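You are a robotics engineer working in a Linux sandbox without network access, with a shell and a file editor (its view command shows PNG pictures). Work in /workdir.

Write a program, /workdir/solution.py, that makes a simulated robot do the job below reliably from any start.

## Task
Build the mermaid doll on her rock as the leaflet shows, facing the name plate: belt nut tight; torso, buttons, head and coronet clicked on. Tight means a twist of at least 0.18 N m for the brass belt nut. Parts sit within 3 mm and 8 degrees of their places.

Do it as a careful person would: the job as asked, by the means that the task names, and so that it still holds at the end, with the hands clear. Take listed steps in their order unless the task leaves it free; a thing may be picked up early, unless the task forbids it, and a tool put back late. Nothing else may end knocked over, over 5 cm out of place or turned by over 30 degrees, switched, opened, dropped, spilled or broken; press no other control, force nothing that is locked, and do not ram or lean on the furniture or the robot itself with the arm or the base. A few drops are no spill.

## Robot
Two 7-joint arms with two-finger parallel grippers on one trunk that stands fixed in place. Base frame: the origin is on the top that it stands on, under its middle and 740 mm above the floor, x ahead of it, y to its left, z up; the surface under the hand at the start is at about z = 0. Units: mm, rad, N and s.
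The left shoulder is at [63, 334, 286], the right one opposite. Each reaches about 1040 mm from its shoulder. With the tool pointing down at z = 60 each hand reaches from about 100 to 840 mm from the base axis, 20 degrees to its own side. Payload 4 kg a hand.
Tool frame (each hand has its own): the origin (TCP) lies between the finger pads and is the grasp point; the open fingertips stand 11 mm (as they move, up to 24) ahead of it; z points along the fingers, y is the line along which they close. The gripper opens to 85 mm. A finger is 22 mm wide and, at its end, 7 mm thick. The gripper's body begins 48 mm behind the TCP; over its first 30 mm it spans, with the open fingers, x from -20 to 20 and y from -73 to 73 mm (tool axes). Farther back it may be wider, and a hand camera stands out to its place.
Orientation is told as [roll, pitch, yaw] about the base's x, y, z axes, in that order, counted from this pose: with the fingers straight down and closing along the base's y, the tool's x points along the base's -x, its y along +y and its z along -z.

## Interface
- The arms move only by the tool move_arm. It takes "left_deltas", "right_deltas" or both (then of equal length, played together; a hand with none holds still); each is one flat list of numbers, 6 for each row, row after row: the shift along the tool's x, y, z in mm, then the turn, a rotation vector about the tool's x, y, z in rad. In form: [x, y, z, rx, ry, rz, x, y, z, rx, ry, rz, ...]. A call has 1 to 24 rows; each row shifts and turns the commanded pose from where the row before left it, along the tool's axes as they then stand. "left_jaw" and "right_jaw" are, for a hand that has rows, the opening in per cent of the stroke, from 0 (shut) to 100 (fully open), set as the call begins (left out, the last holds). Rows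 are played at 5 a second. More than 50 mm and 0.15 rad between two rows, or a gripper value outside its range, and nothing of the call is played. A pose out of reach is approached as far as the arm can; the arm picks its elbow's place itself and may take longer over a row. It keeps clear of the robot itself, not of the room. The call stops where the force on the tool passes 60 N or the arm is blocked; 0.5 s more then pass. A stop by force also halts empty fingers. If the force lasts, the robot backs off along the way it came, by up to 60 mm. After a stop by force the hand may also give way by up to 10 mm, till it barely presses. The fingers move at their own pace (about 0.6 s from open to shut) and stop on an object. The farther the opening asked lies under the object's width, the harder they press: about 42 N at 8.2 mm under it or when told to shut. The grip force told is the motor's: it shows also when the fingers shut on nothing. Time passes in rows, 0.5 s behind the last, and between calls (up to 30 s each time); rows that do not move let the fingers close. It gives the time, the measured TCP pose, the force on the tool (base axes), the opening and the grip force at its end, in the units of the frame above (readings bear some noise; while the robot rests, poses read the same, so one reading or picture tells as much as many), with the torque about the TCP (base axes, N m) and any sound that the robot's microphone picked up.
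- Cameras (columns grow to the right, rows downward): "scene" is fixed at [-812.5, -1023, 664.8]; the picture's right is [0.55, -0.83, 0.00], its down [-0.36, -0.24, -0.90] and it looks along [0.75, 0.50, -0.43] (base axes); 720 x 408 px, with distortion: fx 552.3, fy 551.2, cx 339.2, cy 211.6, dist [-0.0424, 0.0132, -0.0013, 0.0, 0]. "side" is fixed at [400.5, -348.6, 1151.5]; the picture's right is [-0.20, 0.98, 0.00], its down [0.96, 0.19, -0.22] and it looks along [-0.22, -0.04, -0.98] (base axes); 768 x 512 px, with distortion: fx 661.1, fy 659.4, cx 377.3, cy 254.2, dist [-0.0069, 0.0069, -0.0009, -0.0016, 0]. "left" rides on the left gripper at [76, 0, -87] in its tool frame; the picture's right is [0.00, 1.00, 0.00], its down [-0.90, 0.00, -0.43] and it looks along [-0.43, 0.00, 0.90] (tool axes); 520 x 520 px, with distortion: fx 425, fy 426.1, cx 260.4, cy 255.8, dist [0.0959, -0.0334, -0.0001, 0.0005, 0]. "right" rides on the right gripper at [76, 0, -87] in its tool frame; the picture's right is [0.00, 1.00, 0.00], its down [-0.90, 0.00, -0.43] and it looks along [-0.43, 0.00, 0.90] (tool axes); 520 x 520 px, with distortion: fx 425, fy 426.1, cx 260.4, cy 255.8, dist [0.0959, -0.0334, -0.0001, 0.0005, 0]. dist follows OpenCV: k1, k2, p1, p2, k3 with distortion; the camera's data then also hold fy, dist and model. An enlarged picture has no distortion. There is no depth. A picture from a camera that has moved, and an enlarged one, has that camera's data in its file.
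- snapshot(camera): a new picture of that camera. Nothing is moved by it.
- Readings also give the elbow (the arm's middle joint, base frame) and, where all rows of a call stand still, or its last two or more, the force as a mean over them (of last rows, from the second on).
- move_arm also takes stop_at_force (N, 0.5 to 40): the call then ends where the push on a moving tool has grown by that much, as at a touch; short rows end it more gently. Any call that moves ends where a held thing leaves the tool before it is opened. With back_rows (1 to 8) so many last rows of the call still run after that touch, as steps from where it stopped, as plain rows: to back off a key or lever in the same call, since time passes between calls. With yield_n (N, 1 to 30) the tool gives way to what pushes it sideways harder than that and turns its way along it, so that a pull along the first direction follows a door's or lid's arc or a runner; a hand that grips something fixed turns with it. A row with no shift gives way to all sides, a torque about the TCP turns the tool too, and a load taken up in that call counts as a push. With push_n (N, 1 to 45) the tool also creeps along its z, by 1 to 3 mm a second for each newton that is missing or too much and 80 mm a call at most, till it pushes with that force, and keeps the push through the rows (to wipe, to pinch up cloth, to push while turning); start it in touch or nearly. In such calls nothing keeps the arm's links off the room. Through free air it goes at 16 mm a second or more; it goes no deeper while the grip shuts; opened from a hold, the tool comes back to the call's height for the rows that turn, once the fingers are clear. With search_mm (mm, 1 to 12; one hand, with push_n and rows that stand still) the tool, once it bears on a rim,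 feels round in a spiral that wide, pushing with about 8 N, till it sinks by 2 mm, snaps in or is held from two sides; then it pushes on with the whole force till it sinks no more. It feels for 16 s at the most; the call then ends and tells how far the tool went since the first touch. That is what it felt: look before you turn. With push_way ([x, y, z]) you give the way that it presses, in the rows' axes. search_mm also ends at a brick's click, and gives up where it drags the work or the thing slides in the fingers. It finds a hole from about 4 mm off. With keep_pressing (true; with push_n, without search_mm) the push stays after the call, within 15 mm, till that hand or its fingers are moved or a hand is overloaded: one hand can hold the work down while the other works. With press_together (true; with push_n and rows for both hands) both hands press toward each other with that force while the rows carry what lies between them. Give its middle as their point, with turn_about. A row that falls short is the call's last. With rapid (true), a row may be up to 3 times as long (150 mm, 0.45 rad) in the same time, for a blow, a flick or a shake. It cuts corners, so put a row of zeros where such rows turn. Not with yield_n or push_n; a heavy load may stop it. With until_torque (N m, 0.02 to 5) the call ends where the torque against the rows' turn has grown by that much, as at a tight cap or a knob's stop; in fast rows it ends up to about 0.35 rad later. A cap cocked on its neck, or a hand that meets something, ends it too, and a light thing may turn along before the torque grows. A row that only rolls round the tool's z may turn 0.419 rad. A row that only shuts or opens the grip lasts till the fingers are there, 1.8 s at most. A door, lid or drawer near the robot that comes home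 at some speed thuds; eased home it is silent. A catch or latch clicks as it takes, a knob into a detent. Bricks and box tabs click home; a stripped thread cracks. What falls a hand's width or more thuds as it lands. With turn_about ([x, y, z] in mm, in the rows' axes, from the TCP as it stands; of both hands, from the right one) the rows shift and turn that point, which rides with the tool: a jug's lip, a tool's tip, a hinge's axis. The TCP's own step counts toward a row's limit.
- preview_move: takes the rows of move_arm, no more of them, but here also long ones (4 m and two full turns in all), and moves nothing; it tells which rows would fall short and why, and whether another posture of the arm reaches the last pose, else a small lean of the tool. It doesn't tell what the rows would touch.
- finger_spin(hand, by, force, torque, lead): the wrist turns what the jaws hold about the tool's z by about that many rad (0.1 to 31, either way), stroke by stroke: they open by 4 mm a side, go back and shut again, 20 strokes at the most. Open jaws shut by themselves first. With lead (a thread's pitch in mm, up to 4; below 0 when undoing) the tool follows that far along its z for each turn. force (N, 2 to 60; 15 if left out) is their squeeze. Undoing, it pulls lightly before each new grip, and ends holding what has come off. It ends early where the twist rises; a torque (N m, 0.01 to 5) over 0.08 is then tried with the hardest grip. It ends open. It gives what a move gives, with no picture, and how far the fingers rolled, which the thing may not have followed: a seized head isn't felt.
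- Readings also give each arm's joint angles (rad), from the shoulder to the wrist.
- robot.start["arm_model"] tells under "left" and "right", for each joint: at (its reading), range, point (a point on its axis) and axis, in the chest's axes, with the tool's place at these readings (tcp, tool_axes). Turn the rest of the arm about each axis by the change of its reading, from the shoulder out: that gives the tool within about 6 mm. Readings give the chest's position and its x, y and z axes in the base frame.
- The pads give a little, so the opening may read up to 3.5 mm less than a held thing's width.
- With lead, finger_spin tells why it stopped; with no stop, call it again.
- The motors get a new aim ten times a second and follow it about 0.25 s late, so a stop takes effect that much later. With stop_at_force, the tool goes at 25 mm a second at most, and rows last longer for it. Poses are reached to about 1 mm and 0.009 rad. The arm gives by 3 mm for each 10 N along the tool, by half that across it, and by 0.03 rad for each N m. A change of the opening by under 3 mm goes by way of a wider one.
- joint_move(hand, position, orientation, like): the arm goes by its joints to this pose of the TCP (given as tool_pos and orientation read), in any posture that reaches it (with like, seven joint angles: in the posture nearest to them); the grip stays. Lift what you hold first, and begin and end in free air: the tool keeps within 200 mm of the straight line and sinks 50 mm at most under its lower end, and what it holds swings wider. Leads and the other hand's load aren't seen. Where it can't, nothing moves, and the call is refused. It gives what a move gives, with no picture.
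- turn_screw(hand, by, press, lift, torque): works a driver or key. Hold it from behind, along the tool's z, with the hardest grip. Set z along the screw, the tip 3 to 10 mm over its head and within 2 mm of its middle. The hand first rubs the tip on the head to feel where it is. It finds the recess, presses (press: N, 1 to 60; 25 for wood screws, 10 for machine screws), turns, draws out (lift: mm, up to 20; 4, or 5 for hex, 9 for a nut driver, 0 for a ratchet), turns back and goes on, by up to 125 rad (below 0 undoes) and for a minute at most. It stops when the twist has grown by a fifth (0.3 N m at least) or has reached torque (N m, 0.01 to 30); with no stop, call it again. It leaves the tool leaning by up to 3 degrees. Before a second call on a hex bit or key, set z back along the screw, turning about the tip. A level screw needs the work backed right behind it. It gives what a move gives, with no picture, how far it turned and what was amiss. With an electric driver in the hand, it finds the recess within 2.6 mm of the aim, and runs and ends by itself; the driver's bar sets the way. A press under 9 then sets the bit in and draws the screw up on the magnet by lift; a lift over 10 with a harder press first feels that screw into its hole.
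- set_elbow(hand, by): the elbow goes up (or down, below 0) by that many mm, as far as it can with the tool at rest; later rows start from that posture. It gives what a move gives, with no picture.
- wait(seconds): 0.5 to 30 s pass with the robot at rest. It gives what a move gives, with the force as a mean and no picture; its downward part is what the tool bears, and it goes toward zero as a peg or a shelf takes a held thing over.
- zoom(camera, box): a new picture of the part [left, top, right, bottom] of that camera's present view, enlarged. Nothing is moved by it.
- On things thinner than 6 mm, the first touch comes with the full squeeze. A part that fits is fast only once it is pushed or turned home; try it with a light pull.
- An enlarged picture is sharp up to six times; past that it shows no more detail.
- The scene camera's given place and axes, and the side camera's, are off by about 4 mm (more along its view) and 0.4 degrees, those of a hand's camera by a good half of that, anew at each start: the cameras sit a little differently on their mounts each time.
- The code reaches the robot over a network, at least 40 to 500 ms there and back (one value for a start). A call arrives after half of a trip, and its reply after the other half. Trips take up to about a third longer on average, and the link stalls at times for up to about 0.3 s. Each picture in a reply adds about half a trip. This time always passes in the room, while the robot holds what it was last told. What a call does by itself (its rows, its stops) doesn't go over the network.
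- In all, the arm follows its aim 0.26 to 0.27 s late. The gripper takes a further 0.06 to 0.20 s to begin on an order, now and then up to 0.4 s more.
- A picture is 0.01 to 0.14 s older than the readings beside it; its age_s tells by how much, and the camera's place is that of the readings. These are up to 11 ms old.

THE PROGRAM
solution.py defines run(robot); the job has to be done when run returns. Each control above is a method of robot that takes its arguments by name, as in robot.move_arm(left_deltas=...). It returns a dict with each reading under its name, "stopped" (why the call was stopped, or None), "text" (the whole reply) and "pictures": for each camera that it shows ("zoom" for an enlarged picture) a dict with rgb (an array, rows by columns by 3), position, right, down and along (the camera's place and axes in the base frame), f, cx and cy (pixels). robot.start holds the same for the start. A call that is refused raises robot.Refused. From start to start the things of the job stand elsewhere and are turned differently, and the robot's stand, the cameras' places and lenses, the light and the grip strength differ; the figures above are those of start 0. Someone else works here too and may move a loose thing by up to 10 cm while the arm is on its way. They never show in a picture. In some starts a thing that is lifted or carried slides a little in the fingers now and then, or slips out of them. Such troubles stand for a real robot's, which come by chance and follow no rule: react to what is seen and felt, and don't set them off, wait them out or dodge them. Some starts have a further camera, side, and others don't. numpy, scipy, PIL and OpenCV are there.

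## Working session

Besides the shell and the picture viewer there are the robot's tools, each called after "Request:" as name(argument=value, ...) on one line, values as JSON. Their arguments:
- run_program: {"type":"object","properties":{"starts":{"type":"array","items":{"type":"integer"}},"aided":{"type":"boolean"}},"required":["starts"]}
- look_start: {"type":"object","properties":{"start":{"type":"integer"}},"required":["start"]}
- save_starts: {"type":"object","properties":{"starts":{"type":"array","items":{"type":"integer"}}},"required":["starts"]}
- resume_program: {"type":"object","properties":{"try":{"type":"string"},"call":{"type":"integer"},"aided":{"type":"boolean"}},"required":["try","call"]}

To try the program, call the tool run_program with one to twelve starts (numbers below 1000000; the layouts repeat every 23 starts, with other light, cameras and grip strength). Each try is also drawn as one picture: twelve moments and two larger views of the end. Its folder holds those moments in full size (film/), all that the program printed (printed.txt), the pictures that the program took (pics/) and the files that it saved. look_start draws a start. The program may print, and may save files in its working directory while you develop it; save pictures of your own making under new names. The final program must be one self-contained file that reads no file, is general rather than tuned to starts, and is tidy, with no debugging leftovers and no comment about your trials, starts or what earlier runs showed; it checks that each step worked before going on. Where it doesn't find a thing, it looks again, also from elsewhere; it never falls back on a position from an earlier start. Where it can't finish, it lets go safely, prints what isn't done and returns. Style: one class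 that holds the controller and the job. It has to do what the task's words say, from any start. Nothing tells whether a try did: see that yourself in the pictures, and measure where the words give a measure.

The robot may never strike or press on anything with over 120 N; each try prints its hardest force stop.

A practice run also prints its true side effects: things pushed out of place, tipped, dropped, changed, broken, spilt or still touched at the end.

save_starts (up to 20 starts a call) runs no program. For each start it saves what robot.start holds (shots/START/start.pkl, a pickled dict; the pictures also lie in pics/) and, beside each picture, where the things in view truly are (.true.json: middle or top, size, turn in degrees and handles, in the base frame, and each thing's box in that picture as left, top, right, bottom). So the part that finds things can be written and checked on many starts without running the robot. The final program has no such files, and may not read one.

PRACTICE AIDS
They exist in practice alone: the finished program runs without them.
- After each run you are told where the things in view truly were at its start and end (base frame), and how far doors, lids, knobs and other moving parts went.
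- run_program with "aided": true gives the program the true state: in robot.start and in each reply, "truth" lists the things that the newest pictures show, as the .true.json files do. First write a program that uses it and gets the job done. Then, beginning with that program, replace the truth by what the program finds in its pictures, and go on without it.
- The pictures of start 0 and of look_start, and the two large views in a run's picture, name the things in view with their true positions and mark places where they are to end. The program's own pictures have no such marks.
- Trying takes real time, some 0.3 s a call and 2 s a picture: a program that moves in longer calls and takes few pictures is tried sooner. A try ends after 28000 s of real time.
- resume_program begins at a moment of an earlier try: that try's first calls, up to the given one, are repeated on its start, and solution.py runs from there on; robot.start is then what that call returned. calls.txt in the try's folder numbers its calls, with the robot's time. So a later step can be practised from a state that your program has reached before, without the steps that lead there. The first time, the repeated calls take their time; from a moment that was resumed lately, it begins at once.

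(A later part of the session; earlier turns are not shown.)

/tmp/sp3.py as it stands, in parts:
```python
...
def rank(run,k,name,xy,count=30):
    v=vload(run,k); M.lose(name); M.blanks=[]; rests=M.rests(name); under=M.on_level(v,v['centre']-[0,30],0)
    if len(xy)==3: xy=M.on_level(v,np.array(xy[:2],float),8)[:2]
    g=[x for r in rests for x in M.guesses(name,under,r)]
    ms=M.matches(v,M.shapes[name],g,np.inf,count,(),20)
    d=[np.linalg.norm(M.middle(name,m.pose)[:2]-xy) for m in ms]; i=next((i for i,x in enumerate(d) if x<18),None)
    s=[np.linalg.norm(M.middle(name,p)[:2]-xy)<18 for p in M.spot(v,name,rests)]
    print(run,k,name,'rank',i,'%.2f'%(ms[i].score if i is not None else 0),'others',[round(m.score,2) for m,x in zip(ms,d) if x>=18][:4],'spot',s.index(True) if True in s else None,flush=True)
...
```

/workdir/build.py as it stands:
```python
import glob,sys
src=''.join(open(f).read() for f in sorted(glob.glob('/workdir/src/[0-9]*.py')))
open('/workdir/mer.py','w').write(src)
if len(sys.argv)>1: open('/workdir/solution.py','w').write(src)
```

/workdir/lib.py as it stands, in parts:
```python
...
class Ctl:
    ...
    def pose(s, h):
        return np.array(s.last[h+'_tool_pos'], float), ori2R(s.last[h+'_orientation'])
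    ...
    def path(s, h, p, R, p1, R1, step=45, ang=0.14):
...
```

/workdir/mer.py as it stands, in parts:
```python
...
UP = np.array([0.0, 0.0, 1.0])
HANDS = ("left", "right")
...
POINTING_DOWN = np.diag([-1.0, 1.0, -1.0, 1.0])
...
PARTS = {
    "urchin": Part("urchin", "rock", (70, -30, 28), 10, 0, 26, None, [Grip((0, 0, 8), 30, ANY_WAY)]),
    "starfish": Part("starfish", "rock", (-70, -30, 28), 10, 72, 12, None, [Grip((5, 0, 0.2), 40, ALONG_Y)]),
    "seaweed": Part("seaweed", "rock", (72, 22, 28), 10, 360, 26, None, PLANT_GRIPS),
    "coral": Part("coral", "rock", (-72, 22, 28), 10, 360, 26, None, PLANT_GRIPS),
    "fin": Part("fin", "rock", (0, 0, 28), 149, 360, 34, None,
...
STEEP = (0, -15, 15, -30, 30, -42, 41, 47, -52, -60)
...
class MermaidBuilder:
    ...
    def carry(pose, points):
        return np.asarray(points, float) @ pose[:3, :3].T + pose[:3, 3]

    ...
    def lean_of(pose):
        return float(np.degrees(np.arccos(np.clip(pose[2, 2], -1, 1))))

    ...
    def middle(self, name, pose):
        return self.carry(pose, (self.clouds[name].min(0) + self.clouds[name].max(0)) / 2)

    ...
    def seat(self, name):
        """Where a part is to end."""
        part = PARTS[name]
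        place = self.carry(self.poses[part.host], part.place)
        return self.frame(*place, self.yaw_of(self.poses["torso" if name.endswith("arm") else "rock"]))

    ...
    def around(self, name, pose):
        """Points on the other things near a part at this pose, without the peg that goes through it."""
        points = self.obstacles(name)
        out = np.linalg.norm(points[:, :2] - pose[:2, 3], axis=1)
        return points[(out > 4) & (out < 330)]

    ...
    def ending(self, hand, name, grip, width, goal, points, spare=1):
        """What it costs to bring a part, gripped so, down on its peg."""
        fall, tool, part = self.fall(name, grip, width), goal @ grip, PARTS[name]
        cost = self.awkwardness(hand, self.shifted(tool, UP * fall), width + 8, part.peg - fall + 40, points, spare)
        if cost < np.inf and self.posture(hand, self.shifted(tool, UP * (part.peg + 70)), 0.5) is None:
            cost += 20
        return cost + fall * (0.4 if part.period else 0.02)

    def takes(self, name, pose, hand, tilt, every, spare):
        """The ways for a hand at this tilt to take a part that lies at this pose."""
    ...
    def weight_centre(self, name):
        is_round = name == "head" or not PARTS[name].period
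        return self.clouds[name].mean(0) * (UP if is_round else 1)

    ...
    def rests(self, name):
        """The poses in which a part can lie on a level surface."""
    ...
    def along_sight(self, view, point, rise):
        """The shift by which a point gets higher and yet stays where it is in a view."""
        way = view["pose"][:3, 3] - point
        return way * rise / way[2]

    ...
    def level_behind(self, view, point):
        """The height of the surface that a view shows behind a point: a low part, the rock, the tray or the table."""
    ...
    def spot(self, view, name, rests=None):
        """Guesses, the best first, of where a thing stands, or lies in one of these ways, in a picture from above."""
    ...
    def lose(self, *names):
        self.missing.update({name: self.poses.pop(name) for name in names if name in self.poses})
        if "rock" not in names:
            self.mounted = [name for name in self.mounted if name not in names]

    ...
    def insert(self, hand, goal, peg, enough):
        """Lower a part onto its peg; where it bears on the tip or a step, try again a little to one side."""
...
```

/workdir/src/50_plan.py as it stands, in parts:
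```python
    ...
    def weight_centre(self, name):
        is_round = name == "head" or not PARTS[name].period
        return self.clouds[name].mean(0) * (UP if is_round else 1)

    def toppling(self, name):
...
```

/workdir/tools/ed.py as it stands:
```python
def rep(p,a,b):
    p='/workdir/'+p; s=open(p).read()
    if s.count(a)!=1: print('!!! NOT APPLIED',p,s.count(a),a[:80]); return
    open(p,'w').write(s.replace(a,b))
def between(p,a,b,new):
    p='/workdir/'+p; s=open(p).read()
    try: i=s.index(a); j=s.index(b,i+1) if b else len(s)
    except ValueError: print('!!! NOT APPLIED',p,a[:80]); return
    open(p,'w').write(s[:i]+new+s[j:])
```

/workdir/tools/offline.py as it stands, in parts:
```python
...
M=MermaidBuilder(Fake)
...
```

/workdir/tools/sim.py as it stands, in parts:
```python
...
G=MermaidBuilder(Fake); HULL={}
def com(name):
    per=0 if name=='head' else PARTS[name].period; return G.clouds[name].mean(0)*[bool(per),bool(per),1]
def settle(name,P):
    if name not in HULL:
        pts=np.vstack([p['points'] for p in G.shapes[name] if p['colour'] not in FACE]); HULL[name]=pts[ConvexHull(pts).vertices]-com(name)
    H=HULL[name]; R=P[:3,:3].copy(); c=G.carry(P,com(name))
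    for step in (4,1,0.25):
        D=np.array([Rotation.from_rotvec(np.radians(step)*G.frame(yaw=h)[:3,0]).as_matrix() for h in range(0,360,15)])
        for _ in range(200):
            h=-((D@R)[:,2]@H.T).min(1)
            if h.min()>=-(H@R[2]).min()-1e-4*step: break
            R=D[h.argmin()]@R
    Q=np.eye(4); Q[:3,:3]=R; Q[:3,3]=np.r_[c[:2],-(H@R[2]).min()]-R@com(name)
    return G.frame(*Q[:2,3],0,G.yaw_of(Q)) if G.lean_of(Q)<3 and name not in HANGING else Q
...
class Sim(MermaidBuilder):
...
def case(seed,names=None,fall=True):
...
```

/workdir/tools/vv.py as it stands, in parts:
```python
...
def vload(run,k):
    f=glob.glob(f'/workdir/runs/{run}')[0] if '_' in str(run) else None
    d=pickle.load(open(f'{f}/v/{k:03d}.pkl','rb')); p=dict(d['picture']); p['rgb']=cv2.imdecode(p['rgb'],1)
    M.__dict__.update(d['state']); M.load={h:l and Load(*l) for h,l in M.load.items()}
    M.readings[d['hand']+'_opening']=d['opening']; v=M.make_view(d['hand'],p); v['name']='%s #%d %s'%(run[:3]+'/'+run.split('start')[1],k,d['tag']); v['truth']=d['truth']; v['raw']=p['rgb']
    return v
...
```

```bash
cd /workdir/tools; (timeout 500 python3 sim.py 0 16 wig torso > /tmp/simA.txt 2>&1 &); cat vv.py; cat > /tmp/sp4.py <<'E'
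import sys; sys.path.insert(0,'/tmp')
from sp3 import *
rank('028_start475',206,'coronet',(153,-158)); rank('028_start475',215,'coronet',(153,-158)); rank('026_start16',89,'coronet',(490,348,0)); rank('026_start16',89,'necklace',(279,190,0)); rank('026_start10',83,'necklace',(234,-30))
for k,name,xy in ((28,'urchin',(451,268)),(102,'starfish',(180,244))):
    rank('029_start16',k,name,xy)
    v=vload('029_start16',k); M.lose(name)
    for g in M.spot(v,name,M.rests(name)):
        p=M.middle(name,g); l=M.level_behind(v,p); print(name,p.round(),'level',round(l,1),(p+M.along_sight(v,p,l)).round())
E
timeout 400 python3 /tmp/sp4.py; sleep 100; cut -c1-300 /tmp/simA.txt
```

```text
"""Loads the pictures (v/NNN.pkl) of a dev run, with the program's state at that moment."""
import sys; sys.path.insert(0,'/workdir'); sys.path.insert(0,'/workdir/tools')
from offline import *
def vload(run,k):
    f=glob.glob(f'/workdir/runs/{run}')[0] if '_' in str(run) else None
    d=pickle.load(open(f'{f}/v/{k:03d}.pkl','rb')); p=dict(d['picture']); p['rgb']=cv2.imdecode(p['rgb'],1)
    M.__dict__.update(d['state']); M.load={h:l and Load(*l) for h,l in M.load.items()}
    M.readings[d['hand']+'_opening']=d['opening']; v=M.make_view(d['hand'],p); v['name']='%s #%d %s'%(run[:3]+'/'+run.split('start')[1],k,d['tag']); v['truth']=d['truth']; v['raw']=p['rgb']
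    return v
def known(v):
    P=dict(M.poses); l=M.load[v['side']]
    if l: P[l.name]=v['tool']@l.pose
    return P
if __name__=='__main__':
    a=sys.argv[1:]; n=int(a.pop(0)); size=int(a.pop(0)); ims=[]; ov=False
    for x in a:
        if x=='o': ov=True
        elif x=='n': ov=False
        elif '_' in x: run=x
        else:
            ks=range(int(x.split('-')[0]),int(x.split('-')[-1])+1)
            for k in ks:
                v=vload(run,k); ims.append(overlay(v,M.company(v) if ov else [],size))
    sheet(ims,n)
def settle(**aims):
    """Readings that fit the aims."""
    M.aim.update(aims)
    for h in HANDS:
        T=M.aim[h]; M.readings[h+'_tool_pos']=T[:3,3]; M.readings[h+'_orientation']=Rotation.from_matrix((T@POINTING_DOWN)[:3,:3]).as_euler('xyz')
        q=M.posture(h,T); M.readings[h+'_joint angles']=np.zeros(7) if q is None else q; M.readings.setdefault(h+'_opening',85.)
def tilt_of(T): return np.degrees(np.arcsin(-T[2,0]))
028_start475 206 coronet rank 0 0.64 others [0.59, 0.5, 0.48, 0.46] spot 0
028_start475 215 coronet rank 0 0.75 others [0.57, 0.57, 0.56, 0.53] spot 0
026_start16 89 coronet rank 13 0.43 others [0.81, 0.62, 0.61, 0.47] spot None
026_start16 89 necklace rank 2 0.62 others [0.67, 0.66, 0.61, 0.6] spot 0
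026_start10 83 necklace rank 6 0.54 others [0.61, 0.6, 0.59, 0.58] spot 1
029_start16 28 urchin rank 0 0.85 others [0.63, 0.49, 0.48, 0.45] spot 0
urchin [452. 268.  10.] level 24.0 [452. 268.  34.]
urchin [308. 197.  14.] level 0 [308. 197.  14.]
urchin [527. 192.  14.] level 0 [527. 192.  14.]
urchin [528. 243.  14.] level 0 [528. 243.  14.]
urchin [338. 183.  14.] level 0 [338. 183.  14.]
029_start16 102 starfish rank 0 0.44 others [] spot 0
starfish [180. 244.   7.] level 9.6 [181. 244.  17.]
ok   0 L19 torso tray gap 14 at [174.  74.] | . <87> L15/218 set . <0> L0/6 put0 |  5s
```

```bash
cut -c1-400 /tmp/simA.txt; ps aux | grep sim.py | head -3; which py-spy
```

```text
ok   0 L19 torso tray gap 14 at [174.  74.] | . <87> L15/218 set . <0> L0/6 put0 |  5s
agent     4307  0.0  0.0   7696  3272 ?        S    13:39   0:00 timeout 500 python3 sim.py 0 16 wig torso
agent     4337  0.0  0.0   4320  2668 ?        S    13:41   0:00 grep sim.pywhich: no py-spy in (/usr/local/sbin:/usr/local/bin:/usr/sbin:/usr/bin:/sbin:/bin)
```

```bash
cd /workdir/tools; cat > /tmp/prof.py <<'E'
import sys; sys.path.insert(0,'/workdir/tools')
from sim import *
import faulthandler; faulthandler.dump_traceback_later(25,repeat=True)
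import sim
oh=Sim.is_handy
def ih(s,name,pose):
    t=time.time(); r=oh(s,name,pose); print('handy',r,pose[:3,3],'lean %.0f'%s.lean_of(pose),'%.1fs'%(time.time()-t),s.steps[-6:],flush=True); return r
Sim.is_handy=ih
case(1,['torso','wig'])
E
timeout 80 python3 /tmp/prof.py 2>&1 | grep -v 'site-packages' | cut -c1-170 | head -70; cut -c1-400 /tmp/simA.txt
```

```text
handy False [ 241. -302.   18.] lean 112 1.3s ['.', '<112>', 'L0/2']
handy False [ 224. -302.   18.] lean 112 1.3s ['.', '<112>', 'L0/2']
handy False [ 217. -323.   18.] lean 112 1.4s ['.', '<112>', 'L0/2']
handy False [431. 222.  18.] lean 112 1.5s ['.', '<112>', 'L0/2']
handy False [404. 222.  18.] lean 112 1.4s ['.', '<112>', 'L0/2']
handy False [402. 204.  18.] lean 112 1.5s ['.', '<112>', 'L0/2']
handy False [415. 193.  18.] lean 112 1.7s ['.', '<112>', 'L0/2']
handy False [ 250. -322.   18.] lean 112 1.4s ['.', '<112>', 'L0/2']
handy False [428. 277.  18.] lean 112 1.6s ['.', '<112>', 'L0/2']
handy False [435. 245.  18.] lean 112 1.4s ['.', '<112>', 'L0/2']
handy False [375. 332.  18.] lean 112 1.4s ['.', '<112>', 'L0/2']
handy False [367. 317.  18.] lean 112 1.3s ['.', '<112>', 'L0/2']
handy False [376. 302.  18.] lean 112 1.3s ['.', '<112>', 'L0/2']
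handy False [447. 321.  18.] lean 112 1.4s ['.', '<112>', 'L0/2']
Timeout (0:00:25)!
Thread 0x00007f7c40d40780 (most recent call first):
  File "/workdir/mer.py", line 715 in hand_gap
  File "/workdir/mer.py", line 1002 in grips
  File "/workdir/mer.py", line 1061 in takes
  File "/workdir/mer.py", line 1081 in choose
  File "/workdir/mer.py", line 1190 in is_handy
  File "/tmp/prof.py", line 7 in ih
  File "/workdir/mer.py", line 1174 in choose_place
  File "/workdir/mer.py", line 1629 in set_down
  File "/workdir/tools/sim.py", line 112 in set_down
  File "/workdir/mer.py", line 1656 in move_out
  File "/workdir/mer.py", line 1696 in take
  File "/workdir/mer.py", line 1964 in add
  File "/workdir/mer.py", line 2015 in attempt
  File "/workdir/tools/sim.py", line 148 in case
  File "/tmp/prof.py", line 9 in <module>
handy False [394. 384.  18.] lean 112 1.4s ['.', '<112>', 'L0/2']
handy False [ 241. -302.   18.] lean 112 1.3s ['<112>', 'L0/2', 'set', '.', '<112>', 'L0/5']
handy False [ 224. -302.   18.] lean 112 1.3s ['<112>', 'L0/2', 'set', '.', '<112>', 'L0/5']
handy False [ 217. -323.   18.] lean 112 1.3s ['<112>', 'L0/2', 'set', '.', '<112>', 'L0/5']
handy False [ 250. -322.   18.] lean 112 1.3s ['<112>', 'L0/2', 'set', '.', '<112>', 'L0/5']
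handy False [ 231. -334.   18.] lean 112 1.3s ['<112>', 'L0/2', 'set', '.', '<112>', 'L0/5']
handy False [431. 222.  18.] lean 112 1.4s ['<112>', 'L0/2', 'set', '.', '<112>', 'L0/5']
handy False [404. 222.  18.] lean 112 1.4s ['<112>', 'L0/2', 'set', '.', '<112>', 'L0/5']
handy False [402. 204.  18.] lean 112 1.4s ['<112>', 'L0/2', 'set', '.', '<112>', 'L0/5']
handy False [415. 193.  18.] lean 112 1.7s ['<112>', 'L0/2', 'set', '.', '<112>', 'L0/5']
handy False [428. 277.  18.] lean 112 1.5s ['<112>', 'L0/2', 'set', '.', '<112>', 'L0/5']
handy False [435. 245.  18.] lean 112 1.4s ['<112>', 'L0/2', 'set', '.', '<112>', 'L0/5']
handy False [375. 332.  18.] lean 112 1.4s ['<112>', 'L0/2', 'set', '.', '<112>', 'L0/5']
handy False [367. 317.  18.] lean 112 1.3s ['<112>', 'L0/2', 'set', '.', '<112>', 'L0/5']
handy False [376. 302.  18.] lean 112 1.3s ['<112>', 'L0/2', 'set', '.', '<112>', 'L0/5']
Timeout (0:00:25)!
Thread 0x00007f7c40d40780 (most recent call first):
  File "/workdir/mer.py", line 698 in hand_boxes
  File "/workdir/mer.py", line 713 in hand_gap
  File "/workdir/mer.py", line 758 in gap
  File "/workdir/mer.py", line 1027 in awkwardness
  File "/workdir/mer.py", line 1062 in takes
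  File "/workdir/mer.py", line 1081 in choose
  File "/workdir/mer.py", line 1190 in is_handy
  File "/tmp/prof.py", line 7 in ih
  File "/workdir/mer.py", line 1174 in choose_place
  File "/workdir/mer.py", line 1629 in set_down
  File "/workdir/tools/sim.py", line 112 in set_down
  File "/workdir/mer.py", line 1656 in move_out
  File "/workdir/mer.py", line 1696 in take
  File "/workdir/mer.py", line 1964 in add
  File "/workdir/mer.py", line 2015 in attempt
  File "/workdir/tools/sim.py", line 148 in case
  File "/tmp/prof.py", line 9 in <module>
handy False [447. 321.  18.] lean 112 1.4s ['<112>', 'L0/2', 'set', '.', '<112>', 'L0/5']
handy False [ 241. -302.   18.] lean 112 1.3s ['<112>', 'L0/5', 'set', '.', '<112>', 'L0/5']
handy False [ 224. -302.   18.] lean 112 1.3s ['<112>', 'L0/5', 'set', '.', '<112>', 'L0/5']
handy False [ 217. -323.   18.] lean 112 1.3s ['<112>', 'L0/5', 'set', '.', '<112>', 'L0/5']
handy False [ 250. -322.   18.] lean 112 1.3s ['<112>', 'L0/5', 'set', '.', '<112>', 'L0/5']
ok   0 L19 torso tray gap 14 at [174.  74.] | . <87> L15/218 set . <0> L0/6 put0 |  5s
```

```bash
pkill -f sim.py; cd /workdir; diff <(cat src_ctx11/[0-9]*.py) mer.py | grep -n -i -B2 -A6 "wig" | cut -c1-160 | head -80; cat le; ls runs | grep -E '^02[6-9]' | tr '\n' ' '
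```

```text
13->                   [Grip((0, -0.7, 42), 30, ALONG_Y), Grip((0, 0, 14), 32, NEAR_X), Grip((0, 0, 14), 27, ANY_WAY)]),
14-152c155,156
15:<     "wig": Part("wig", "head", (0, 0, 47.5), 13.2, 360, 26, None, [Grip((0, 0, -19), 56, ALONG_X)]),
16----
17:>     "wig": Part("wig", "head", (0, 0, 47.5), 13.2, 360, 26, None,
18->                 [Grip((0, 0, -19), 56, ALONG_X), Grip((0, 2.5, -15), 51, ANY_WAY)]),
19-161a166
20-> PALE = ("urchin", "necklace", "coronet")  # those that have about the table's colour
21-172c177
22-< PATIENCE = 2600  # the seconds after which the job is given up
23----
--
47-<         costs = 1.9 * ends + 0.3 * np.abs(leans - ends) if name in HANGING else 0.7 * ends + 0.6 * leans
48----
49:>         if name == "wig":
50->             costs = np.maximum(ends - 90, 0) + 1.5 * np.abs(leans - ends)
51->         else:
52->             costs = 1.9 * ends + 0.3 * np.abs(leans - ends) if name in HANGING else 0.7 * ends + 0.6 * leans
53-1159c1168,1169
54-<                     found += [(cost, len(found), tool)] * bool(cost < np.inf)
55----
#!/bin/bash
# ./le RUN 'part' : events for one part
awk -v p="== $2 real" 'index($0,"== "){f=index($0,p)>0; next} f' runs/$1/log.txt | grep -v "jaws\|doll #\|peg #\|load #\|examine\|FORCE\| search\|lower left\|on purpose" | sed -E 's/^\[[0-9]+ ([0-9]+)s\] +/\1 /; s/\[[ 0-9.]+\] cpu/cpu/; s/; the commanded.*//; s/Setback: //; s/\.0//g; s/, \[[0-9, ]+\]\)\]//' | sed "s/ $2//" | cut -c1-125
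026_start1 026_start10 026_start16 026_start18 026_start2 026_start6 026_start8 026_start9 027_start16 027_start230 027_start232 027_start233 027_start238 027_start239 027_start241 027_start243 027_start244 027_start249 027_start250 027_start251 028_start461 028_start462 028_start464 028_start465 028_start466 028_start467 028_start470 028_start472 028_start475 028_start477 028_start478 028_start482 029_start0 029_start11 029_start13 029_start14 029_start16 029_start19 029_start20 029_start21 029_start3 029_start5 029_start8 029_start9 
```

```bash
cd /workdir; grep -h "LYING.*wig" runs/0[12]*/log.txt | cut -c1-200 | head -40; grep -l "LYING.*wig" runs/0[12]*/log.txt
```

```text
[155 430s]  LYING #56-60 wig [288.9 -28.2  29.6] lean 126 [47.8 35.1 40.7 39.9 33.2 40.3] cpu 27 [([289.0, -27.0, 33.0], 161.0, [54.0, 50.0, 60.0])]
[180 510s]  LYING #65-69 wig [ 332.4 -334.9   23.8] lean 91 [34.8 33.7 37.7 33.5 27.2 30. ] cpu 25 [([333.0, -332.0, 24.0], 148.0, [54.0, 50.0, 60.0])]
[411 730s]  LYING #170-174 wig [  55.2 -798.2   24. ] lean 91 [16.6 36.3 44.  46.8 31.7 67.6] cpu 16 [([54.0, -799.0, 25.0], -105.0, [54.0, 50.0, 60.0])]
[427 777s]  LYING #175-180 wig [  55.6 -798.2   24.4] lean 91 [26.4 29.3 36.8 37.3 43.4 37. ] cpu 18 [([54.0, -799.0, 25.0], -105.0, [54.0, 50.0, 60.0])]
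[440 818s]  LYING #181-186 wig [  55.8 -798.2   24.1] lean 90 [27.  29.5 38.  37.8 42.1 36.3] cpu 19 [([54.0, -799.0, 25.0], -105.0, [54.0, 50.0, 60.0])]
[453 853s]  LYING #187-192 wig [  55.6 -797.6   27.6] lean 93 [39.7 52.6 46.  42.  37.8 54.3] cpu 20 [([54.0, -799.0, 25.0], -106.0, [54.0, 50.0, 60.0])]
[466 896s]  LYING #193-198 wig [  55.8 -798.    28.2] lean 99 [42.3 50.8 50.5 40.3 41.1 50.9] cpu 20 [([54.0, -799.0, 25.0], -106.0, [54.0, 50.0, 60.0])]
[479 934s]  LYING #199-204 wig [  55.6 -797.7   23.7] lean 94 [25.9 30.8 36.8 37.9 43.  38.9] cpu 17 [([54.0, -799.0, 25.0], -106.0, [54.0, 50.0, 60.0])]
[495 977s]  LYING #205-210 wig [  55.6 -797.9   24.1] lean 92 [26.3 29.8 37.1 38.1 45.4 43.6] cpu 19 [([54.0, -799.0, 25.0], -106.0, [54.0, 50.0, 60.0])]
[508 1018s]  LYING #211-216 wig [  55.6 -797.6   23.6] lean 91 [27.2 30.1 37.4 38.2 44.4 39. ] cpu 18 [([54.0, -798.0, 25.0], -106.0, [54.0, 50.0, 60.0])]
[521 1054s]  LYING #217-222 wig [  55.3 -797.6   28.1] lean 93 [39.6 54.  47.5 40.5 36.3 37.6] cpu 19 [([54.0, -798.0, 25.0], -106.0, [54.0, 50.0, 60.0])]
[491 1028s]  LYING #165-170 wig [ 250.  -226.4   21.4] lean 44 [59.5 78.2 37.6 37.  49.  50.9] cpu 16 [([250.0, -226.0, 21.0], -153.0, [54.0, 50.0, 60.0])]
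[521 1105s]  LYING #175-180 wig [ 342.  -282.7   14.5] lean 46 [56.6 49.2 52.3 69.8 59.9 66.3] cpu 17 [([342.0, -283.0, 13.0], -52.0, [54.0, 50.0, 60.0])]
[379 738s]  LYING #136-141 wig [ 184.4 -733.9   32.9] lean 102 [52.7 77.  29.4 33.8 50.8 46.4] cpu 17 [([183.0, -734.0, 34.0], -68.0, [54.0, 50.0, 60.0])]
[395 791s]  LYING #142-147 wig [ 178.4 -719.2   34.6] lean 109 [39.  39.5 49.  35.1 38.  61.3] cpu 17 [([177.0, -719.0, 36.0], -55.0, [54.0, 50.0, 60.0])]
[411 840s]  LYING #148-153 wig [ 177.7 -729.7   32.7] lean 103 [42.2 26.5 27.6 31.6 39.3 51.4] cpu 20 [([177.0, -730.0, 34.0], -55.0, [54.0, 50.0, 60.0])]
[426 883s]  LYING #154-159 wig [ 180.5 -729.    33. ] lean 103 [51.2 44.8 28.5 29.6 30.7 37.6] cpu 21 [([180.0, -730.0, 34.0], -41.0, [54.0, 50.0, 60.0])]
[442 933s]  LYING #160-165 wig [ 177.6 -733.2   30.7] lean 92 [38.2 26.5 30.2 26.3 47.  45. ] cpu 17 [([177.0, -734.0, 32.0], -36.0, [54.0, 50.0, 60.0])]
[456 980s]  LYING #166-170 wig [ 135.9 -696.8   31.3] lean 89 [69.2 34.5 39.1 33.1 37.9 38.5] cpu 15 [([135.0, -698.0, 32.0], -37.0, [54.0, 50.0, 60.0])]
[473 1031s]  LYING #171-176 wig [ 135.8 -696.9   31.1] lean 91 [39.2 27.3 28.7 26.4 53.6 72.2] cpu 18 [([135.0, -698.0, 32.0], -36.0, [54.0, 50.0, 60.0])]
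[486 1070s]  LYING #177-182 wig [ 136.1 -696.6   30.5] lean 91 [39.3 28.7 29.6 24.9 53.3 72.2] cpu 19 [([135.0, -698.0, 32.0], -36.0, [54.0, 50.0, 60.0])]
[136 286s]  LYING #46-51 wig [ 162.3 -185.5   35.8] lean 112 [30.3 31.4 25.6 44.  33.8 41.7] cpu 18 [([162.0, -185.0, 37.0], -104.0, [54.0, 50.0, 60.0])]
[163 368s]  LYING #52-57 wig [ 163.2 -188.8   33.7] lean 103 [33.3 25.7 35.  47.4 53.7 46.7] cpu 15 [([162.0, -189.0, 35.0], -88.0, [54.0, 50.0, 60.0])]
[190 448s]  LYING #58-63 wig [ 156.9 -200.4   31.6] lean 89 [46.6 34.9 62.4 41.8 59.2 46.5] cpu 15 [([156.0, -201.0, 32.0], -62.0, [54.0, 50.0, 60.0])]
[215 529s]  LYING #64-69 wig [ 156.9 -202.9   31.6] lean 89 [45.8 27.  59.  37.6 59.5 45.9] cpu 16 [([156.0, -203.0, 32.0], -58.0, [54.0, 50.0, 60.0])]
[864 1412s]  LYING #303-308 wig [ 173.1 -159.7   30.9] lean 90 [29.7 27.5 56.1 60.6 49.8 24.3] cpu 18 [([171.0, -159.0, 32.0], -108.0, [54.0, 50.0, 60.0])]
[879 1456s]  LYING #309-313 wig [ 193.1 -135.5   32.3] lean 89 [74.7 77.6 65.  69.5 70.7 69.7] cpu 15 [([191.0, -134.0, 32.0], -98.0, [54.0, 50.0, 60.0])]
[891 1490s]  LYING #314-318 wig [ 194.5 -130.2   32. ] lean 89 [74.4 30.3 28.9 60.1 62.9 58.4] cpu 14 [([193.0, -129.0, 32.0], -95.0, [54.0, 50.0, 60.0])]
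[903 1521s]  LYING #319-323 wig [ 195.7 -127.    32.1] lean 89 [76.4 30.4 32.5 63.5 56.2 59.3] cpu 13 [([194.0, -126.0, 32.0], -91.0, [54.0, 50.0, 60.0])]
[916 1560s]  LYING #324-329 wig [ 195.6 -127.    31.1] lean 89 [31.2 43.9 45.  39.1 42.7 62.1] cpu 16 [([194.0, -126.0, 32.0], -91.0, [54.0, 50.0, 60.0])]
[928 1596s]  LYING #330-334 wig [ 195.7 -127.2   31.2] lean 90 [30.3 46.  43.3 41.8 46.8 61.7] cpu 14 [([194.0, -126.0, 32.0], -91.0, [54.0, 50.0, 60.0])]
[941 1632s]  LYING #335-339 wig [ 195.9 -127.    31.2] lean 89 [44.5 50.1 43.2 36.4 39.5 38.5] cpu 14 [([194.0, -126.0, 32.0], -91.0, [54.0, 50.0, 60.0])]
[954 1669s]  LYING #340-345 wig [ 208.2 -132.4   31.9] lean 89 [77.5 27.3 20.1 59.5 72.3 63.1] cpu 16 [([206.0, -132.0, 32.0], -76.0, [54.0, 50.0, 60.0])]
[966 1705s]  LYING #346-350 wig [ 204.7 -118.1   31.2] lean 90 [38.2 29.2 43.5 47.  51.2 36.2] cpu 13 [([203.0, -118.0, 32.0], -73.0, [54.0, 50.0, 60.0])]
[981 1746s]  LYING #351-356 wig [ 208.4 -132.    31.6] lean 89 [42.7 25.4 19.9 56.8 72.8 66.4] cpu 15 [([207.0, -132.0, 32.0], -74.0, [54.0, 50.0, 60.0])]
[389 848s]  LYING #132-137 wig [ 313.1 -218.3   36.6] lean 86 [42.  33.2 40.3 41.6 44.5 46.1] cpu 18 [([313.0, -219.0, 32.0], -90.0, [54.0, 50.0, 60.0])]
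[428 971s]  LYING #142-147 wig [  12.  -184.8   23.1] lean 90 [46.1 51.6 33.3 38.  44.3 48.3] cpu 19 [([14.0, -186.0, 24.0], 87.0, [54.0, 50.0, 60.0])]
[457 1074s]  LYING #148-153 wig [  11.7 -184.9   23.2] lean 89 [48.9 59.5 35.6 37.4 42.4 40.1] cpu 20 [([14.0, -186.0, 24.0], 88.0, [54.0, 50.0, 60.0])]
runs/026_start16/log.txt
runs/029_start0/log.txt
runs/029_start11/log.txt
runs/029_start20/log.txt
runs/029_start21/log.txt
runs/029_start3/log.txt
runs/029_start9/log.txt
```

```bash
cd /workdir/tools; cat > /tmp/w2.py <<'E'
import sys; sys.path.insert(0,'/workdir/tools')
from sim import *
print(G.weight_centre('wig'))
for r in G.rests('wig'): print('lean %.0f'%G.lean_of(r),'up in wig frame',(r[2,:3]*100).round())
print(np.histogram(G.rest_leans['wig'],bins=np.arange(0,181,15)))
E
python3 /tmp/w2.py; cd ..; for r in 029_start0 029_start11 029_start20 029_start21 029_start3 029_start9; do echo == $r; ./le $r wig | head -24; done
```

```text
[ -0.  11. -20.]
lean 112 up in wig frame [  7. -92. -38.]
lean 89 up in wig frame [-22. -97.   2.]
lean 176 up in wig frame [   0.   -6. -100.]
lean 35 up in wig frame [ 0. 57. 82.]
lean 62 up in wig frame [ 0. 88. 48.]
lean 34 up in wig frame [50. 24. 83.]
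lean 34 up in wig frame [-50.  24.  83.]
lean 90 up in wig frame [62. 79.  0.]
lean 90 up in wig frame [-62.  79.   0.]
(array([   0,    0,  147,  176,  116,  108,  137, 1090,   95,   63,   45,   23]), array([  0,  15,  30,  45,  60,  75,  90, 105, 120, 135, 150, 165, 180]))
== 029_start0
686 grasp right cost 7 tilt -0 w 56 lean 0
706 DROP at [ 153.8 -771.1  148.3]
730 LYING #170-174 [  55.2 -798.2   24. ] lean 91 cpu 16 [([54, -799, 25], -105
730 SLIDE False
730 SLIDE coronet False
756 RAKE True
777 LYING #175-180 [  55.6 -798.2   24.4] lean 91 cpu 18 [([54, -799, 25], -105
777 SLIDE False
777 SLIDE coronet False
796 RAKE True
818 LYING #181-186 [  55.8 -798.2   24.1] lean 90 cpu 19 [([54, -799, 25], -105
818 SLIDE False
818 SLIDE coronet False
831 RAKE True
853 LYING #187-192 [  55.6 -797.6   27.6] lean 93 cpu 20 [([54, -799, 25], -106
853 SLIDE False
853 SLIDE coronet False
873 RAKE True
896 LYING #193-198 [  55.8 -798.    28.2] lean 99 cpu 20 [([54, -799, 25], -106
896 SLIDE False
896 SLIDE coronet False
913 RAKE True
934 LYING #199-204 [  55.6 -797.7   23.7] lean 94 cpu 17 [([54, -799, 25], -106
934 SLIDE False
== 029_start11
973 grasp left cost 8 tilt -0 w 56 lean 0
1002 DROP at [ 180.2 -155.8  301.7]
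1004 ['drop'] move_arm  {'heard': 'thud'} F [-0.2  0.  -0.1] w 58.3 z 301.1
1028 LYING #165-170 [ 250.  -226.4   21.4] lean 44 cpu 16 [([250, -226, 21], -153
1028 SLIDE False
1028 grasp left cost 31 tilt 15 w 56 lean 44
1049 SET_DOWN
1063 set [ 327.4 -292.3   36.3] lean 35 False
1105 LYING #175-180 [ 342.  -282.7   14.5] lean 46 cpu 17 [([342, -283, 13], -52
1105 grasp left cost 24 tilt -15 w 56 lean 46
1160 INSPECT #189 0.86 height -0.4 lean 0 turn -0.1 xy [ 0.  -0.2]
1474 INSPECT #245 0.82 height -0.7 lean 0 turn 1.7 xy [0.3 0.1]
1486 END real 1826 cpu 231
== 029_start20
682 grasp right cost 7 tilt 0 w 56 lean 0
713 DROP at [ 151.5 -761.6  165.8]
738 LYING #136-141 [ 184.4 -733.9   32.9] lean 102 cpu 17 [([183, -734, 34], -68
738 SLIDE False
738 SLIDE right arm False
771 RAKE True
791 LYING #142-147 [ 178.4 -719.2   34.6] lean 109 cpu 17 [([177, -719, 36], -55
791 SLIDE False
791 SLIDE right arm False
818 RAKE True
840 LYING #148-153 [ 177.7 -729.7   32.7] lean 103 cpu 20 [([177, -730, 34], -55
840 SLIDE False
840 SLIDE right arm False
860 RAKE True
883 LYING #154-159 [ 180.5 -729.    33. ] lean 103 cpu 21 [([180, -730, 34], -41
883 SLIDE False
883 SLIDE right arm False
913 RAKE True
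933 LYING #160-165 [ 177.6 -733.2   30.7] lean 92 cpu 17 [([177, -734, 32], -36
933 SLIDE False
933 SLIDE right arm False
962 RAKE True
980 LYING #166-170 [ 135.9 -696.8   31.3] lean 89 cpu 15 [([135, -698, 32], -37
980 SLIDE False
== 029_start21
211 grasp left cost 8 tilt -0 w 56 lean 0
239 DROP at [ 229.  -194.1  142.1]
286 LYING #46-51 [ 162.3 -185.5   35.8] lean 112 cpu 18 [([162, -185, 37], -104
286 SLIDE False
286 SLIDE coronet False
286 SLIDE necklace False
328 RAKE True
330 ['travel'] move_arm  {'left hand out of reach, approached as far as the arm can': 'row 7 (row 7: the arm would meet the o
368 LYING #52-57 [ 163.2 -188.8   33.7] lean 103 cpu 15 [([162, -189, 35], -88
368 SLIDE False
368 SLIDE coronet False
368 SLIDE necklace False
408 RAKE True
448 LYING #58-63 [ 156.9 -200.4   31.6] lean 89 cpu 15 [([156, -201, 32], -62
448 SLIDE False
448 SLIDE coronet False
448 SLIDE necklace False
489 RAKE True
529 LYING #64-69 [ 156.9 -202.9   31.6] lean 89 cpu 16 [([156, -203, 32], -58
529 SLIDE False
529 SLIDE coronet False
529 SLIDE necklace False
570 RAKE True
613 This takes too long.
== 029_start3
1363 recognise rock True [22.7  7.7  6.7 36.3 34.7 21.9]
1363 grasp left cost 8 tilt 0 w 56 lean 0
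1386 DROP at [ 157.5 -134.6  267.5]
1388 ['drop'] move_arm  {'heard': 'thud'} F [-0.2 -0.5 -0.7] w 57.6 z 266.8
1412 LYING #303-308 [ 173.1 -159.7   30.9] lean 90 cpu 18 [([171, -159, 32], -108
1412 SLIDE False
1420 NOT UPRIGHT left [ 1.8  0.8  0.8  1.6 -0.6  1.  -0.8] [ 1.3  0.7 -0.   1.6 -0.   0.9 -1.3]
1432 RAKE True
1456 LYING #309-313 [ 193.1 -135.5   32.3] lean 89 cpu 15 [([191, -134, 32], -98
1456 SLIDE False
1473 RAKE True
1490 LYING #314-318 [ 194.5 -130.2   32. ] lean 89 cpu 14 [([193, -129, 32], -95
1490 SLIDE False
1505 RAKE True
1521 LYING #319-323 [ 195.7 -127.    32.1] lean 89 cpu 13 [([194, -126, 32], -91
1521 SLIDE False
1541 RAKE True
1560 LYING #324-329 [ 195.6 -127.    31.1] lean 89 cpu 16 [([194, -126, 32], -91
1560 SLIDE False
1580 RAKE True
1596 LYING #330-334 [ 195.7 -127.2   31.2] lean 90 cpu 14 [([194, -126, 32], -91
1596 SLIDE False
1614 RAKE True
1614 there is no free grip on the.
== 029_start9
749 grasp left cost 10 tilt -0 w 56 lean 0
792 DROP at [ 270.1 -224.1  163.5]
848 LYING #132-137 [ 313.1 -218.3   36.6] lean 86 cpu 18 [([313, -219, 32], -90
848 SLIDE False
848 grasp left cost 6 tilt 0 w 56 lean 86
890 SET_DOWN
912 set [  29.4 -186.7   62.5] lean 35 False
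971 LYING #142-147 [  12.  -184.8   23.1] lean 90 cpu 19 [([14, -186, 24], 87
971 SLIDE False
1013 RAKE True
1074 LYING #148-153 [  11.7 -184.9   23.2] lean 89 cpu 20 [([14, -186, 24], 88
1074 SLIDE False
1119 RAKE True
1164 This takes too long.
1165 FAILED
```

```bash
cd /workdir/tools; python3 - <<'E'
from ed import rep
rep('/workdir/tools/sim.py','''def settle(name,P):
''','''WIG_UPS=np.array([[-.22,-.975,.02],[.22,-.975,.02],[.62,.785,0],[-.62,.785,0],[0,.72,.69]]); WIG_UPS/=np.linalg.norm(WIG_UPS,axis=1)[:,None]
def settle(name,P):
    if name=='wig':
        u=P[:3,:3]@WIG_UPS[(WIG_UPS@P[2,:3]).argmax()]; R=Rotation.align_vectors([UP],[u])[0].as_matrix()@P[:3,:3]; Q=np.eye(4); Q[:3,:3]=R
        Q[:2,3]=(G.carry(P,com(name))-R@com(name))[:2]; Q[2,3]=-(G.clouds[name]@R[2]).min(); return Q
''')
E
(timeout 280 python3 sim.py 0 8 wig > /tmp/simA.txt 2>&1 &); timeout 280 python3 sim.py 8 16 wig > /tmp/simB.txt 2>&1; cut -c1-300 /tmp/simA.txt /tmp/simB.txt
```

```text
ok   0 L19 wig tray gap 2 at [251.  17.] | . <112> L0/2 set . <112> R-52/60 put60 |  23s
ok   8 L16 wig tray gap 14 at [294. -11.] | . <112> L-15/21 set . <112> R-52/60 put60 |  18s
ok   9 L9 wig tray gap 2 at [302.  91.] | . <112> L-15/208 set . <112> R-52/60 put60 | HIT tray@grasp>grasp:-3 HIT tray@move_out>lift:-3 20sTraceback (most recent call last):
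  File "<stdin>", line 2, in <module>
  File "/workdir/tools/ed.py", line 2, in rep
    p='/workdir/'+p; s=open(p).read()
                       ~~~~^^^
FileNotFoundError: [Errno 2] No such file or directory: '/workdir//workdir/tools/sim.py'
```

```bash
cd /workdir/tools; pkill -f sim.py; python3 - <<'E'
from ed import rep
rep('tools/sim.py','''def settle(name,P):
''','''WIG_UPS=np.array([[-.22,-.975,.02],[.22,-.975,.02],[.62,.785,0],[-.62,.785,0],[0,.72,.69]]); WIG_UPS/=np.linalg.norm(WIG_UPS,axis=1)[:,None]
def settle(name,P):
    if name=='wig':
        u=P[:3,:3]@WIG_UPS[(WIG_UPS@P[2,:3]).argmax()]; R=Rotation.align_vectors([UP],[u])[0].as_matrix()@P[:3,:3]; Q=np.eye(4); Q[:3,:3]=R
        Q[:2,3]=(G.carry(P,com(name))-R@com(name))[:2]; Q[2,3]=-(G.clouds[name]@R[2]).min(); return Q
''')
E
(timeout 150 python3 sim.py 0 8 wig > /tmp/simA.txt 2>&1 &); timeout 150 python3 sim.py 8 16 wig > /tmp/simB.txt 2>&1; cut -c1-300 /tmp/simA.txt /tmp/simB.txt
```

```text
ok   0 L19 wig tray gap 2 at [242.  18.] | . <90> L0/10 set . <90> L-42/58 put48 |  6s
ok   1 L10 wig tray gap 12 at [140.  22.] | . <89> L0/11 set . <89> L0/15 set . <89> R0/17 set . <89> L-15/18 set . <89> L-60/62 put29 |  53s
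ok   8 L16 wig tray gap 8 at [298.   9.] | . <90> RAKE . <90> L15/24 set . <46> R0/26 put46 |  10s
ok   9 L9 wig tray gap 2 at [216.  15.] | . <90> L-30/48 put60 |  2s
ok   10 L17 wig tray gap 5 at [180.  13.] | . <89> L-15/34 set . <89> L0/13 set . <89> L-60/52 put29 |  27s
ok   11 L3 wig tray gap 3 at [117. -18.] | . <89> L0/11 set . <89> R41/71 put48 |  16s
ok   12 L14 wig rock gap 9 at [-29.  76.] | . . <90> L47/58 put43 |  3s
ok   13 L20 wig rock gap 25 at [13. 94.] | . <90> R15/18 set . <90> R-52/56 put38 |  12s
ok   14 L3 wig tray gap 2 at [156.   7.] | . <89> L15/22 set . <89> R-42/45 put47 |  15s
ok   15 L21 wig tray gap 8 at [150.  -4.] | . <90> R41/60 put49 |  2s
```

```bash
cd /workdir/tools; pkill -f sim.py; cat > /tmp/prof.py <<'E'
import sys; sys.path.insert(0,'/workdir/tools')
from sim import *
oh=Sim.is_handy
def ih(s,name,pose):
    goal=s.seat(name); pts=s.around(name,goal); out=[]
    for tilt,hand in itertools.product(STEEP,HANDS):
        cs=[(c.cost,s.ending(hand,name,c.grip,c.width,goal,pts),s.lean_of(c.grip@POINTING_DOWN)) for c in s.takes(name,pose,hand,tilt,True,1) if s.lean_of(c.grip@POINTING_DOWN)<62]
        if cs: out.append('%s%d:%.0f+%.0f@%.0f'%(hand[0],tilt,*min(cs,key=lambda c:c[0]+min(c[1],999))))
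    r=oh(s,name,pose); print(r,pose[:3,3],'lean %.0f'%s.lean_of(pose),'crown->%.0f'%np.degrees(np.arctan2(pose[1,2],pose[0,2])),(pose[2,:3]*100).round(),*out,flush=True); return r
Sim.is_handy=ih
case(int(sys.argv[1]),['wig'])
E
(timeout 40 python3 /tmp/prof.py 1 > /tmp/p1.txt 2>&1 &); timeout 40 python3 /tmp/prof.py 2 2>&1 | cut -c1-170 | head -18; sleep 1; echo; head -18 /tmp/p1.txt | cut -c1-170
```

```text
False [418. 214.  18.] lean 113 crown->80 [ 20. -90. -39.] l-52:40+inf@61
False [426. 257.  18.] lean 113 crown->-100 [ 20. -90. -39.] l-52:41+inf@61
False [432. 313.  18.] lean 113 crown->100 [ 20. -90. -39.]
False [449. 405.  18.] lean 113 crown->-100 [ 20. -90. -39.] r-52:52+inf@61
False [448. 411.  18.] lean 113 crown->100 [ 20. -90. -39.]
False [443. 356.  18.] lean 113 crown->-60 [ 20. -90. -39.]
False [428. 263.  18.] lean 113 crown->40 [ 20. -90. -39.] l-52:44+inf@61
False [443. 362.  18.] lean 113 crown->60 [ 20. -90. -39.]
False [  53. -184.   18.] lean 113 crown->40 [ 20. -90. -39.] l-52:55+inf@61
False [420. 208.  18.] lean 113 crown->-60 [ 20. -90. -39.]
False [328. 279.  18.] lean 113 crown->60 [ 20. -90. -39.]
False [353. 421.  18.] lean 113 crown->-60 [ 20. -90. -39.] r-52:32+inf@61
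False [349. 427.  18.] lean 113 crown->100 [ 20. -90. -39.]
False [336. 322.  18.] lean 113 crown->-80 [ 20. -90. -39.] r-52:56+inf@61
False [344. 378.  18.] lean 113 crown->60 [ 20. -90. -39.]
False [418. 214.  18.] lean 113 crown->80 [ 20. -90. -39.] l-52:40+inf@61
False [449. 405.  18.] lean 113 crown->-100 [ 20. -90. -39.] r-52:52+inf@61
False [426. 257.  18.] lean 113 crown->-100 [ 20. -90. -39.] l-52:41+inf@61

False [ 284. -322.   18.] lean 113 crown->60 [ 20. -90. -39.]
False [ 331. -329.   18.] lean 113 crown->100 [ 20. -90. -39.]
False [ 328. -333.   18.] lean 113 crown->180 [ 20. -90. -39.]
False [ 280. -323.   18.] lean 113 crown->140 [ 20. -90. -39.]
False [ 232. -314.   18.] lean 113 crown->100 [ 20. -90. -39.]
False [418. 214.  18.] lean 113 crown->80 [ 20. -90. -39.] l-52:40+inf@61
False [ 236. -315.   18.] lean 113 crown->20 [ 20. -90. -39.]
False [426. 257.  18.] lean 113 crown->-100 [ 20. -90. -39.] l-52:41+inf@61
False [449. 405.  18.] lean 113 crown->-100 [ 20. -90. -39.] r-52:52+inf@61
False [432. 313.  18.] lean 113 crown->100 [ 20. -90. -39.]
False [448. 411.  18.] lean 113 crown->100 [ 20. -90. -39.]
False [443. 356.  18.] lean 113 crown->-60 [ 20. -90. -39.]
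False [428. 263.  18.] lean 113 crown->40 [ 20. -90. -39.] l-52:44+inf@61
False [443. 362.  18.] lean 113 crown->60 [ 20. -90. -39.]
False [420. 208.  18.] lean 113 crown->-60 [ 20. -90. -39.]
False [ 334. -330.   18.] lean 113 crown->40 [ 20. -90. -39.]
False [ 331. -329.   18.] lean 113 crown->100 [ 20. -90. -39.]
False [ 328. -333.   18.] lean 113 crown->180 [ 20. -90. -39.]
```

```bash
cd /workdir/tools; python3 - <<'E'
from ed import rep
rep('src/50_plan.py','''        is_round = name == "head" or not PARTS[name].period
        return self.clouds[name].mean(0) * (UP if is_round else 1)
''','''        """The mean of a part's surface; on the axis for a round part, and lower for the wig with its long hair."""
        is_round = name == "head" or not PARTS[name].period
        return self.clouds[name].mean(0) * (UP if is_round else 1) - UP * 5 * (name == "wig")
''')
E
cd ..; python3 build.py; python3 /tmp/w2.py; cd tools; (timeout 100 python3 sim.py 0 8 wig > /tmp/simA.txt 2>&1 &); timeout 100 python3 sim.py 8 16 wig > /tmp/simB.txt 2>&1; cut -c1-300 /tmp/simA.txt /tmp/simB.txt
```

```text
[ -0.  11. -25.]
lean 89 up in wig frame [   8. -100.    2.]
lean 112 up in wig frame [-21. -90. -38.]
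lean 35 up in wig frame [ 0. 57. 82.]
lean 62 up in wig frame [ 0. 88. 48.]
lean 176 up in wig frame [   0.   -6. -100.]
lean 51 up in wig frame [78. -5. 63.]
lean 51 up in wig frame [-78.  -5.  63.]
lean 90 up in wig frame [62. 79.  0.]
lean 90 up in wig frame [-62.  79.   0.]
lean 123 up in wig frame [  7.  84. -54.]
(array([  0,   0, 211, 277, 171, 321, 462, 385,  79,  49,  40,   5]), array([  0,  15,  30,  45,  60,  75,  90, 105, 120, 135, 150, 165, 180]))
ok   0 L19 wig tray gap 2 at [242.  18.] | . <90> L0/10 set . <46> L-15/19 put31 |  6s
ok   8 L16 wig tray gap 8 at [298.   9.] | . <90> RAKE . <90> L15/24 set . <46> L-15/25 put31 |  10s
ok   9 L9 wig tray gap 2 at [216.  15.] | . <90> L-30/48 put60 |  2s
ok   10 L17 wig tray gap 5 at [180.  13.] | . <89> L-15/34 set . <89> L0/13 set . <89> L-60/75 put29 |  28s
ok   11 L3 wig tray gap 3 at [117. -18.] | . <89> L0/11 set . <89> R41/45 put48 |  11s
ok   12 L14 wig rock gap 9 at [-29.  76.] | . . <90> L47/58 put43 |  3s
ok   13 L20 wig rock gap 25 at [13. 94.] | . <90> R15/18 set . <46> R0/24 put46 |  7s
ok   14 L3 wig tray gap 2 at [156.   7.] | . <89> L15/22 set . <89> R47/63 put42 |  9s
ok   15 L21 wig tray gap 8 at [150.  -4.] | . <90> R41/60 put49 |  2s
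```

```bash
cd /workdir/tools; pkill -f sim.py; (timeout 40 python3 /tmp/prof.py 1 > /tmp/p1.txt 2>&1 &); timeout 40 python3 /tmp/prof.py 10 2>&1 | cut -c1-170 | head -18; sleep 1; echo; head -18 /tmp/p1.txt | cut -c1-170
```

```text
False [ 223. -321.   27.] lean 92 crown->-160 [ 22. -97.  -3.]
False [ 232. -328.   27.] lean 92 crown->-100 [ 22. -97.  -3.]
False [ 288. -334.   27.] lean 92 crown->-60 [ 22. -97.  -3.] r41:30+inf@51 r47:32+inf@45
False [ 293. -324.   27.] lean 92 crown->-0 [ 22. -97.  -3.] r41:30+inf@51 r47:35+inf@45
False [ 327. -342.   27.] lean 92 crown->-120 [ 22. -97.  -3.]
False [413. 201.  27.] lean 92 crown->-120 [ 22. -97.  -3.]
False [426. 218.  27.] lean 92 crown->40 [ 22. -97.  -3.] l-42:35+inf@50
False [378. 278.  27.] lean 92 crown->80 [ 22. -97.  -3.] l-42:37+inf@50 l41:27+inf@51 l47:29+inf@45
False [428. 250.  27.] lean 92 crown->-80 [ 22. -97.  -3.] l-42:34+inf@50 r-42:32+inf@50 l41:28+inf@51 r41:34+inf@51 l47:30+inf@45 r47:42+inf@45
False [391. 356.  27.] lean 92 crown->-100 [ 22. -97.  -3.] r-42:52+inf@50 l41:30+inf@51 r41:45+inf@51
False [390. 377.  27.] lean 92 crown->100 [ 22. -97.  -3.] l-42:37+inf@50
False [447. 350.  27.] lean 92 crown->-60 [ 22. -97.  -3.] l-42:34+inf@50 r-42:30+inf@50
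False [446. 368.  27.] lean 92 crown->60 [ 22. -97.  -3.] l-42:34+inf@50
False [426. 204.  27.] lean 92 crown->-40 [ 22. -97.  -3.]
False [420. 269.  27.] lean 92 crown->120 [ 22. -97.  -3.] l41:47+inf@51 l47:48+inf@45
False [ 236. -310.   27.] lean 92 crown->60 [ 22. -97.  -3.] l-42:29+inf@50 l41:34+inf@51 r41:33+inf@51
False [ 229. -311.   27.] lean 92 crown->120 [ 22. -97.  -3.]
False [ 226. -317.   27.] lean 92 crown->180 [ 22. -97.  -3.]

False [ 236. -310.   27.] lean 92 crown->60 [ 22. -97.  -3.]
False [ 229. -311.   27.] lean 92 crown->120 [ 22. -97.  -3.]
False [ 226. -320.   27.] lean 92 crown->-160 [ 22. -97.  -3.]
False [423. 216.  27.] lean 92 crown->40 [ 22. -97.  -3.] l-42:35+inf@50
False [412. 215.  27.] lean 92 crown->140 [ 22. -97.  -3.] r-42:33+inf@50 r41:35+inf@51 r47:40+inf@45
False [411. 208.  27.] lean 92 crown->-160 [ 22. -97.  -3.]
False [417. 203.  27.] lean 92 crown->-100 [ 22. -97.  -3.] l-42:36+inf@50 l41:30+inf@51 r41:55+inf@51 l47:32+inf@45
False [ 275. -323.   27.] lean 92 crown->160 [ 22. -97.  -3.]
False [ 240. -319.   27.] lean 92 crown->-20 [ 22. -97.  -3.] r41:31+inf@51 r47:33+inf@45
False [426. 267.  27.] lean 92 crown->80 [ 22. -97.  -3.] l-42:34+inf@50 l41:27+inf@51 l47:29+inf@45
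False [430. 254.  27.] lean 92 crown->-60 [ 22. -97.  -3.] l-42:36+inf@50 r-42:28+inf@50
False [429. 316.  27.] lean 92 crown->120 [ 22. -97.  -3.] l41:39+inf@51 l47:40+inf@45
False [426. 309.  27.] lean 92 crown->180 [ 22. -97.  -3.] r-42:28+inf@50 r41:30+inf@51 r47:38+inf@45
False [430. 303.  27.] lean 92 crown->-120 [ 22. -97.  -3.]
False [395. 373.  27.] lean 92 crown->60 [ 22. -97.  -3.] l-42:36+inf@50
False [ 236. -310.   27.] lean 92 crown->60 [ 22. -97.  -3.]
False [ 229. -311.   27.] lean 92 crown->120 [ 22. -97.  -3.]
False [ 226. -320.   27.] lean 92 crown->-160 [ 22. -97.  -3.]
```

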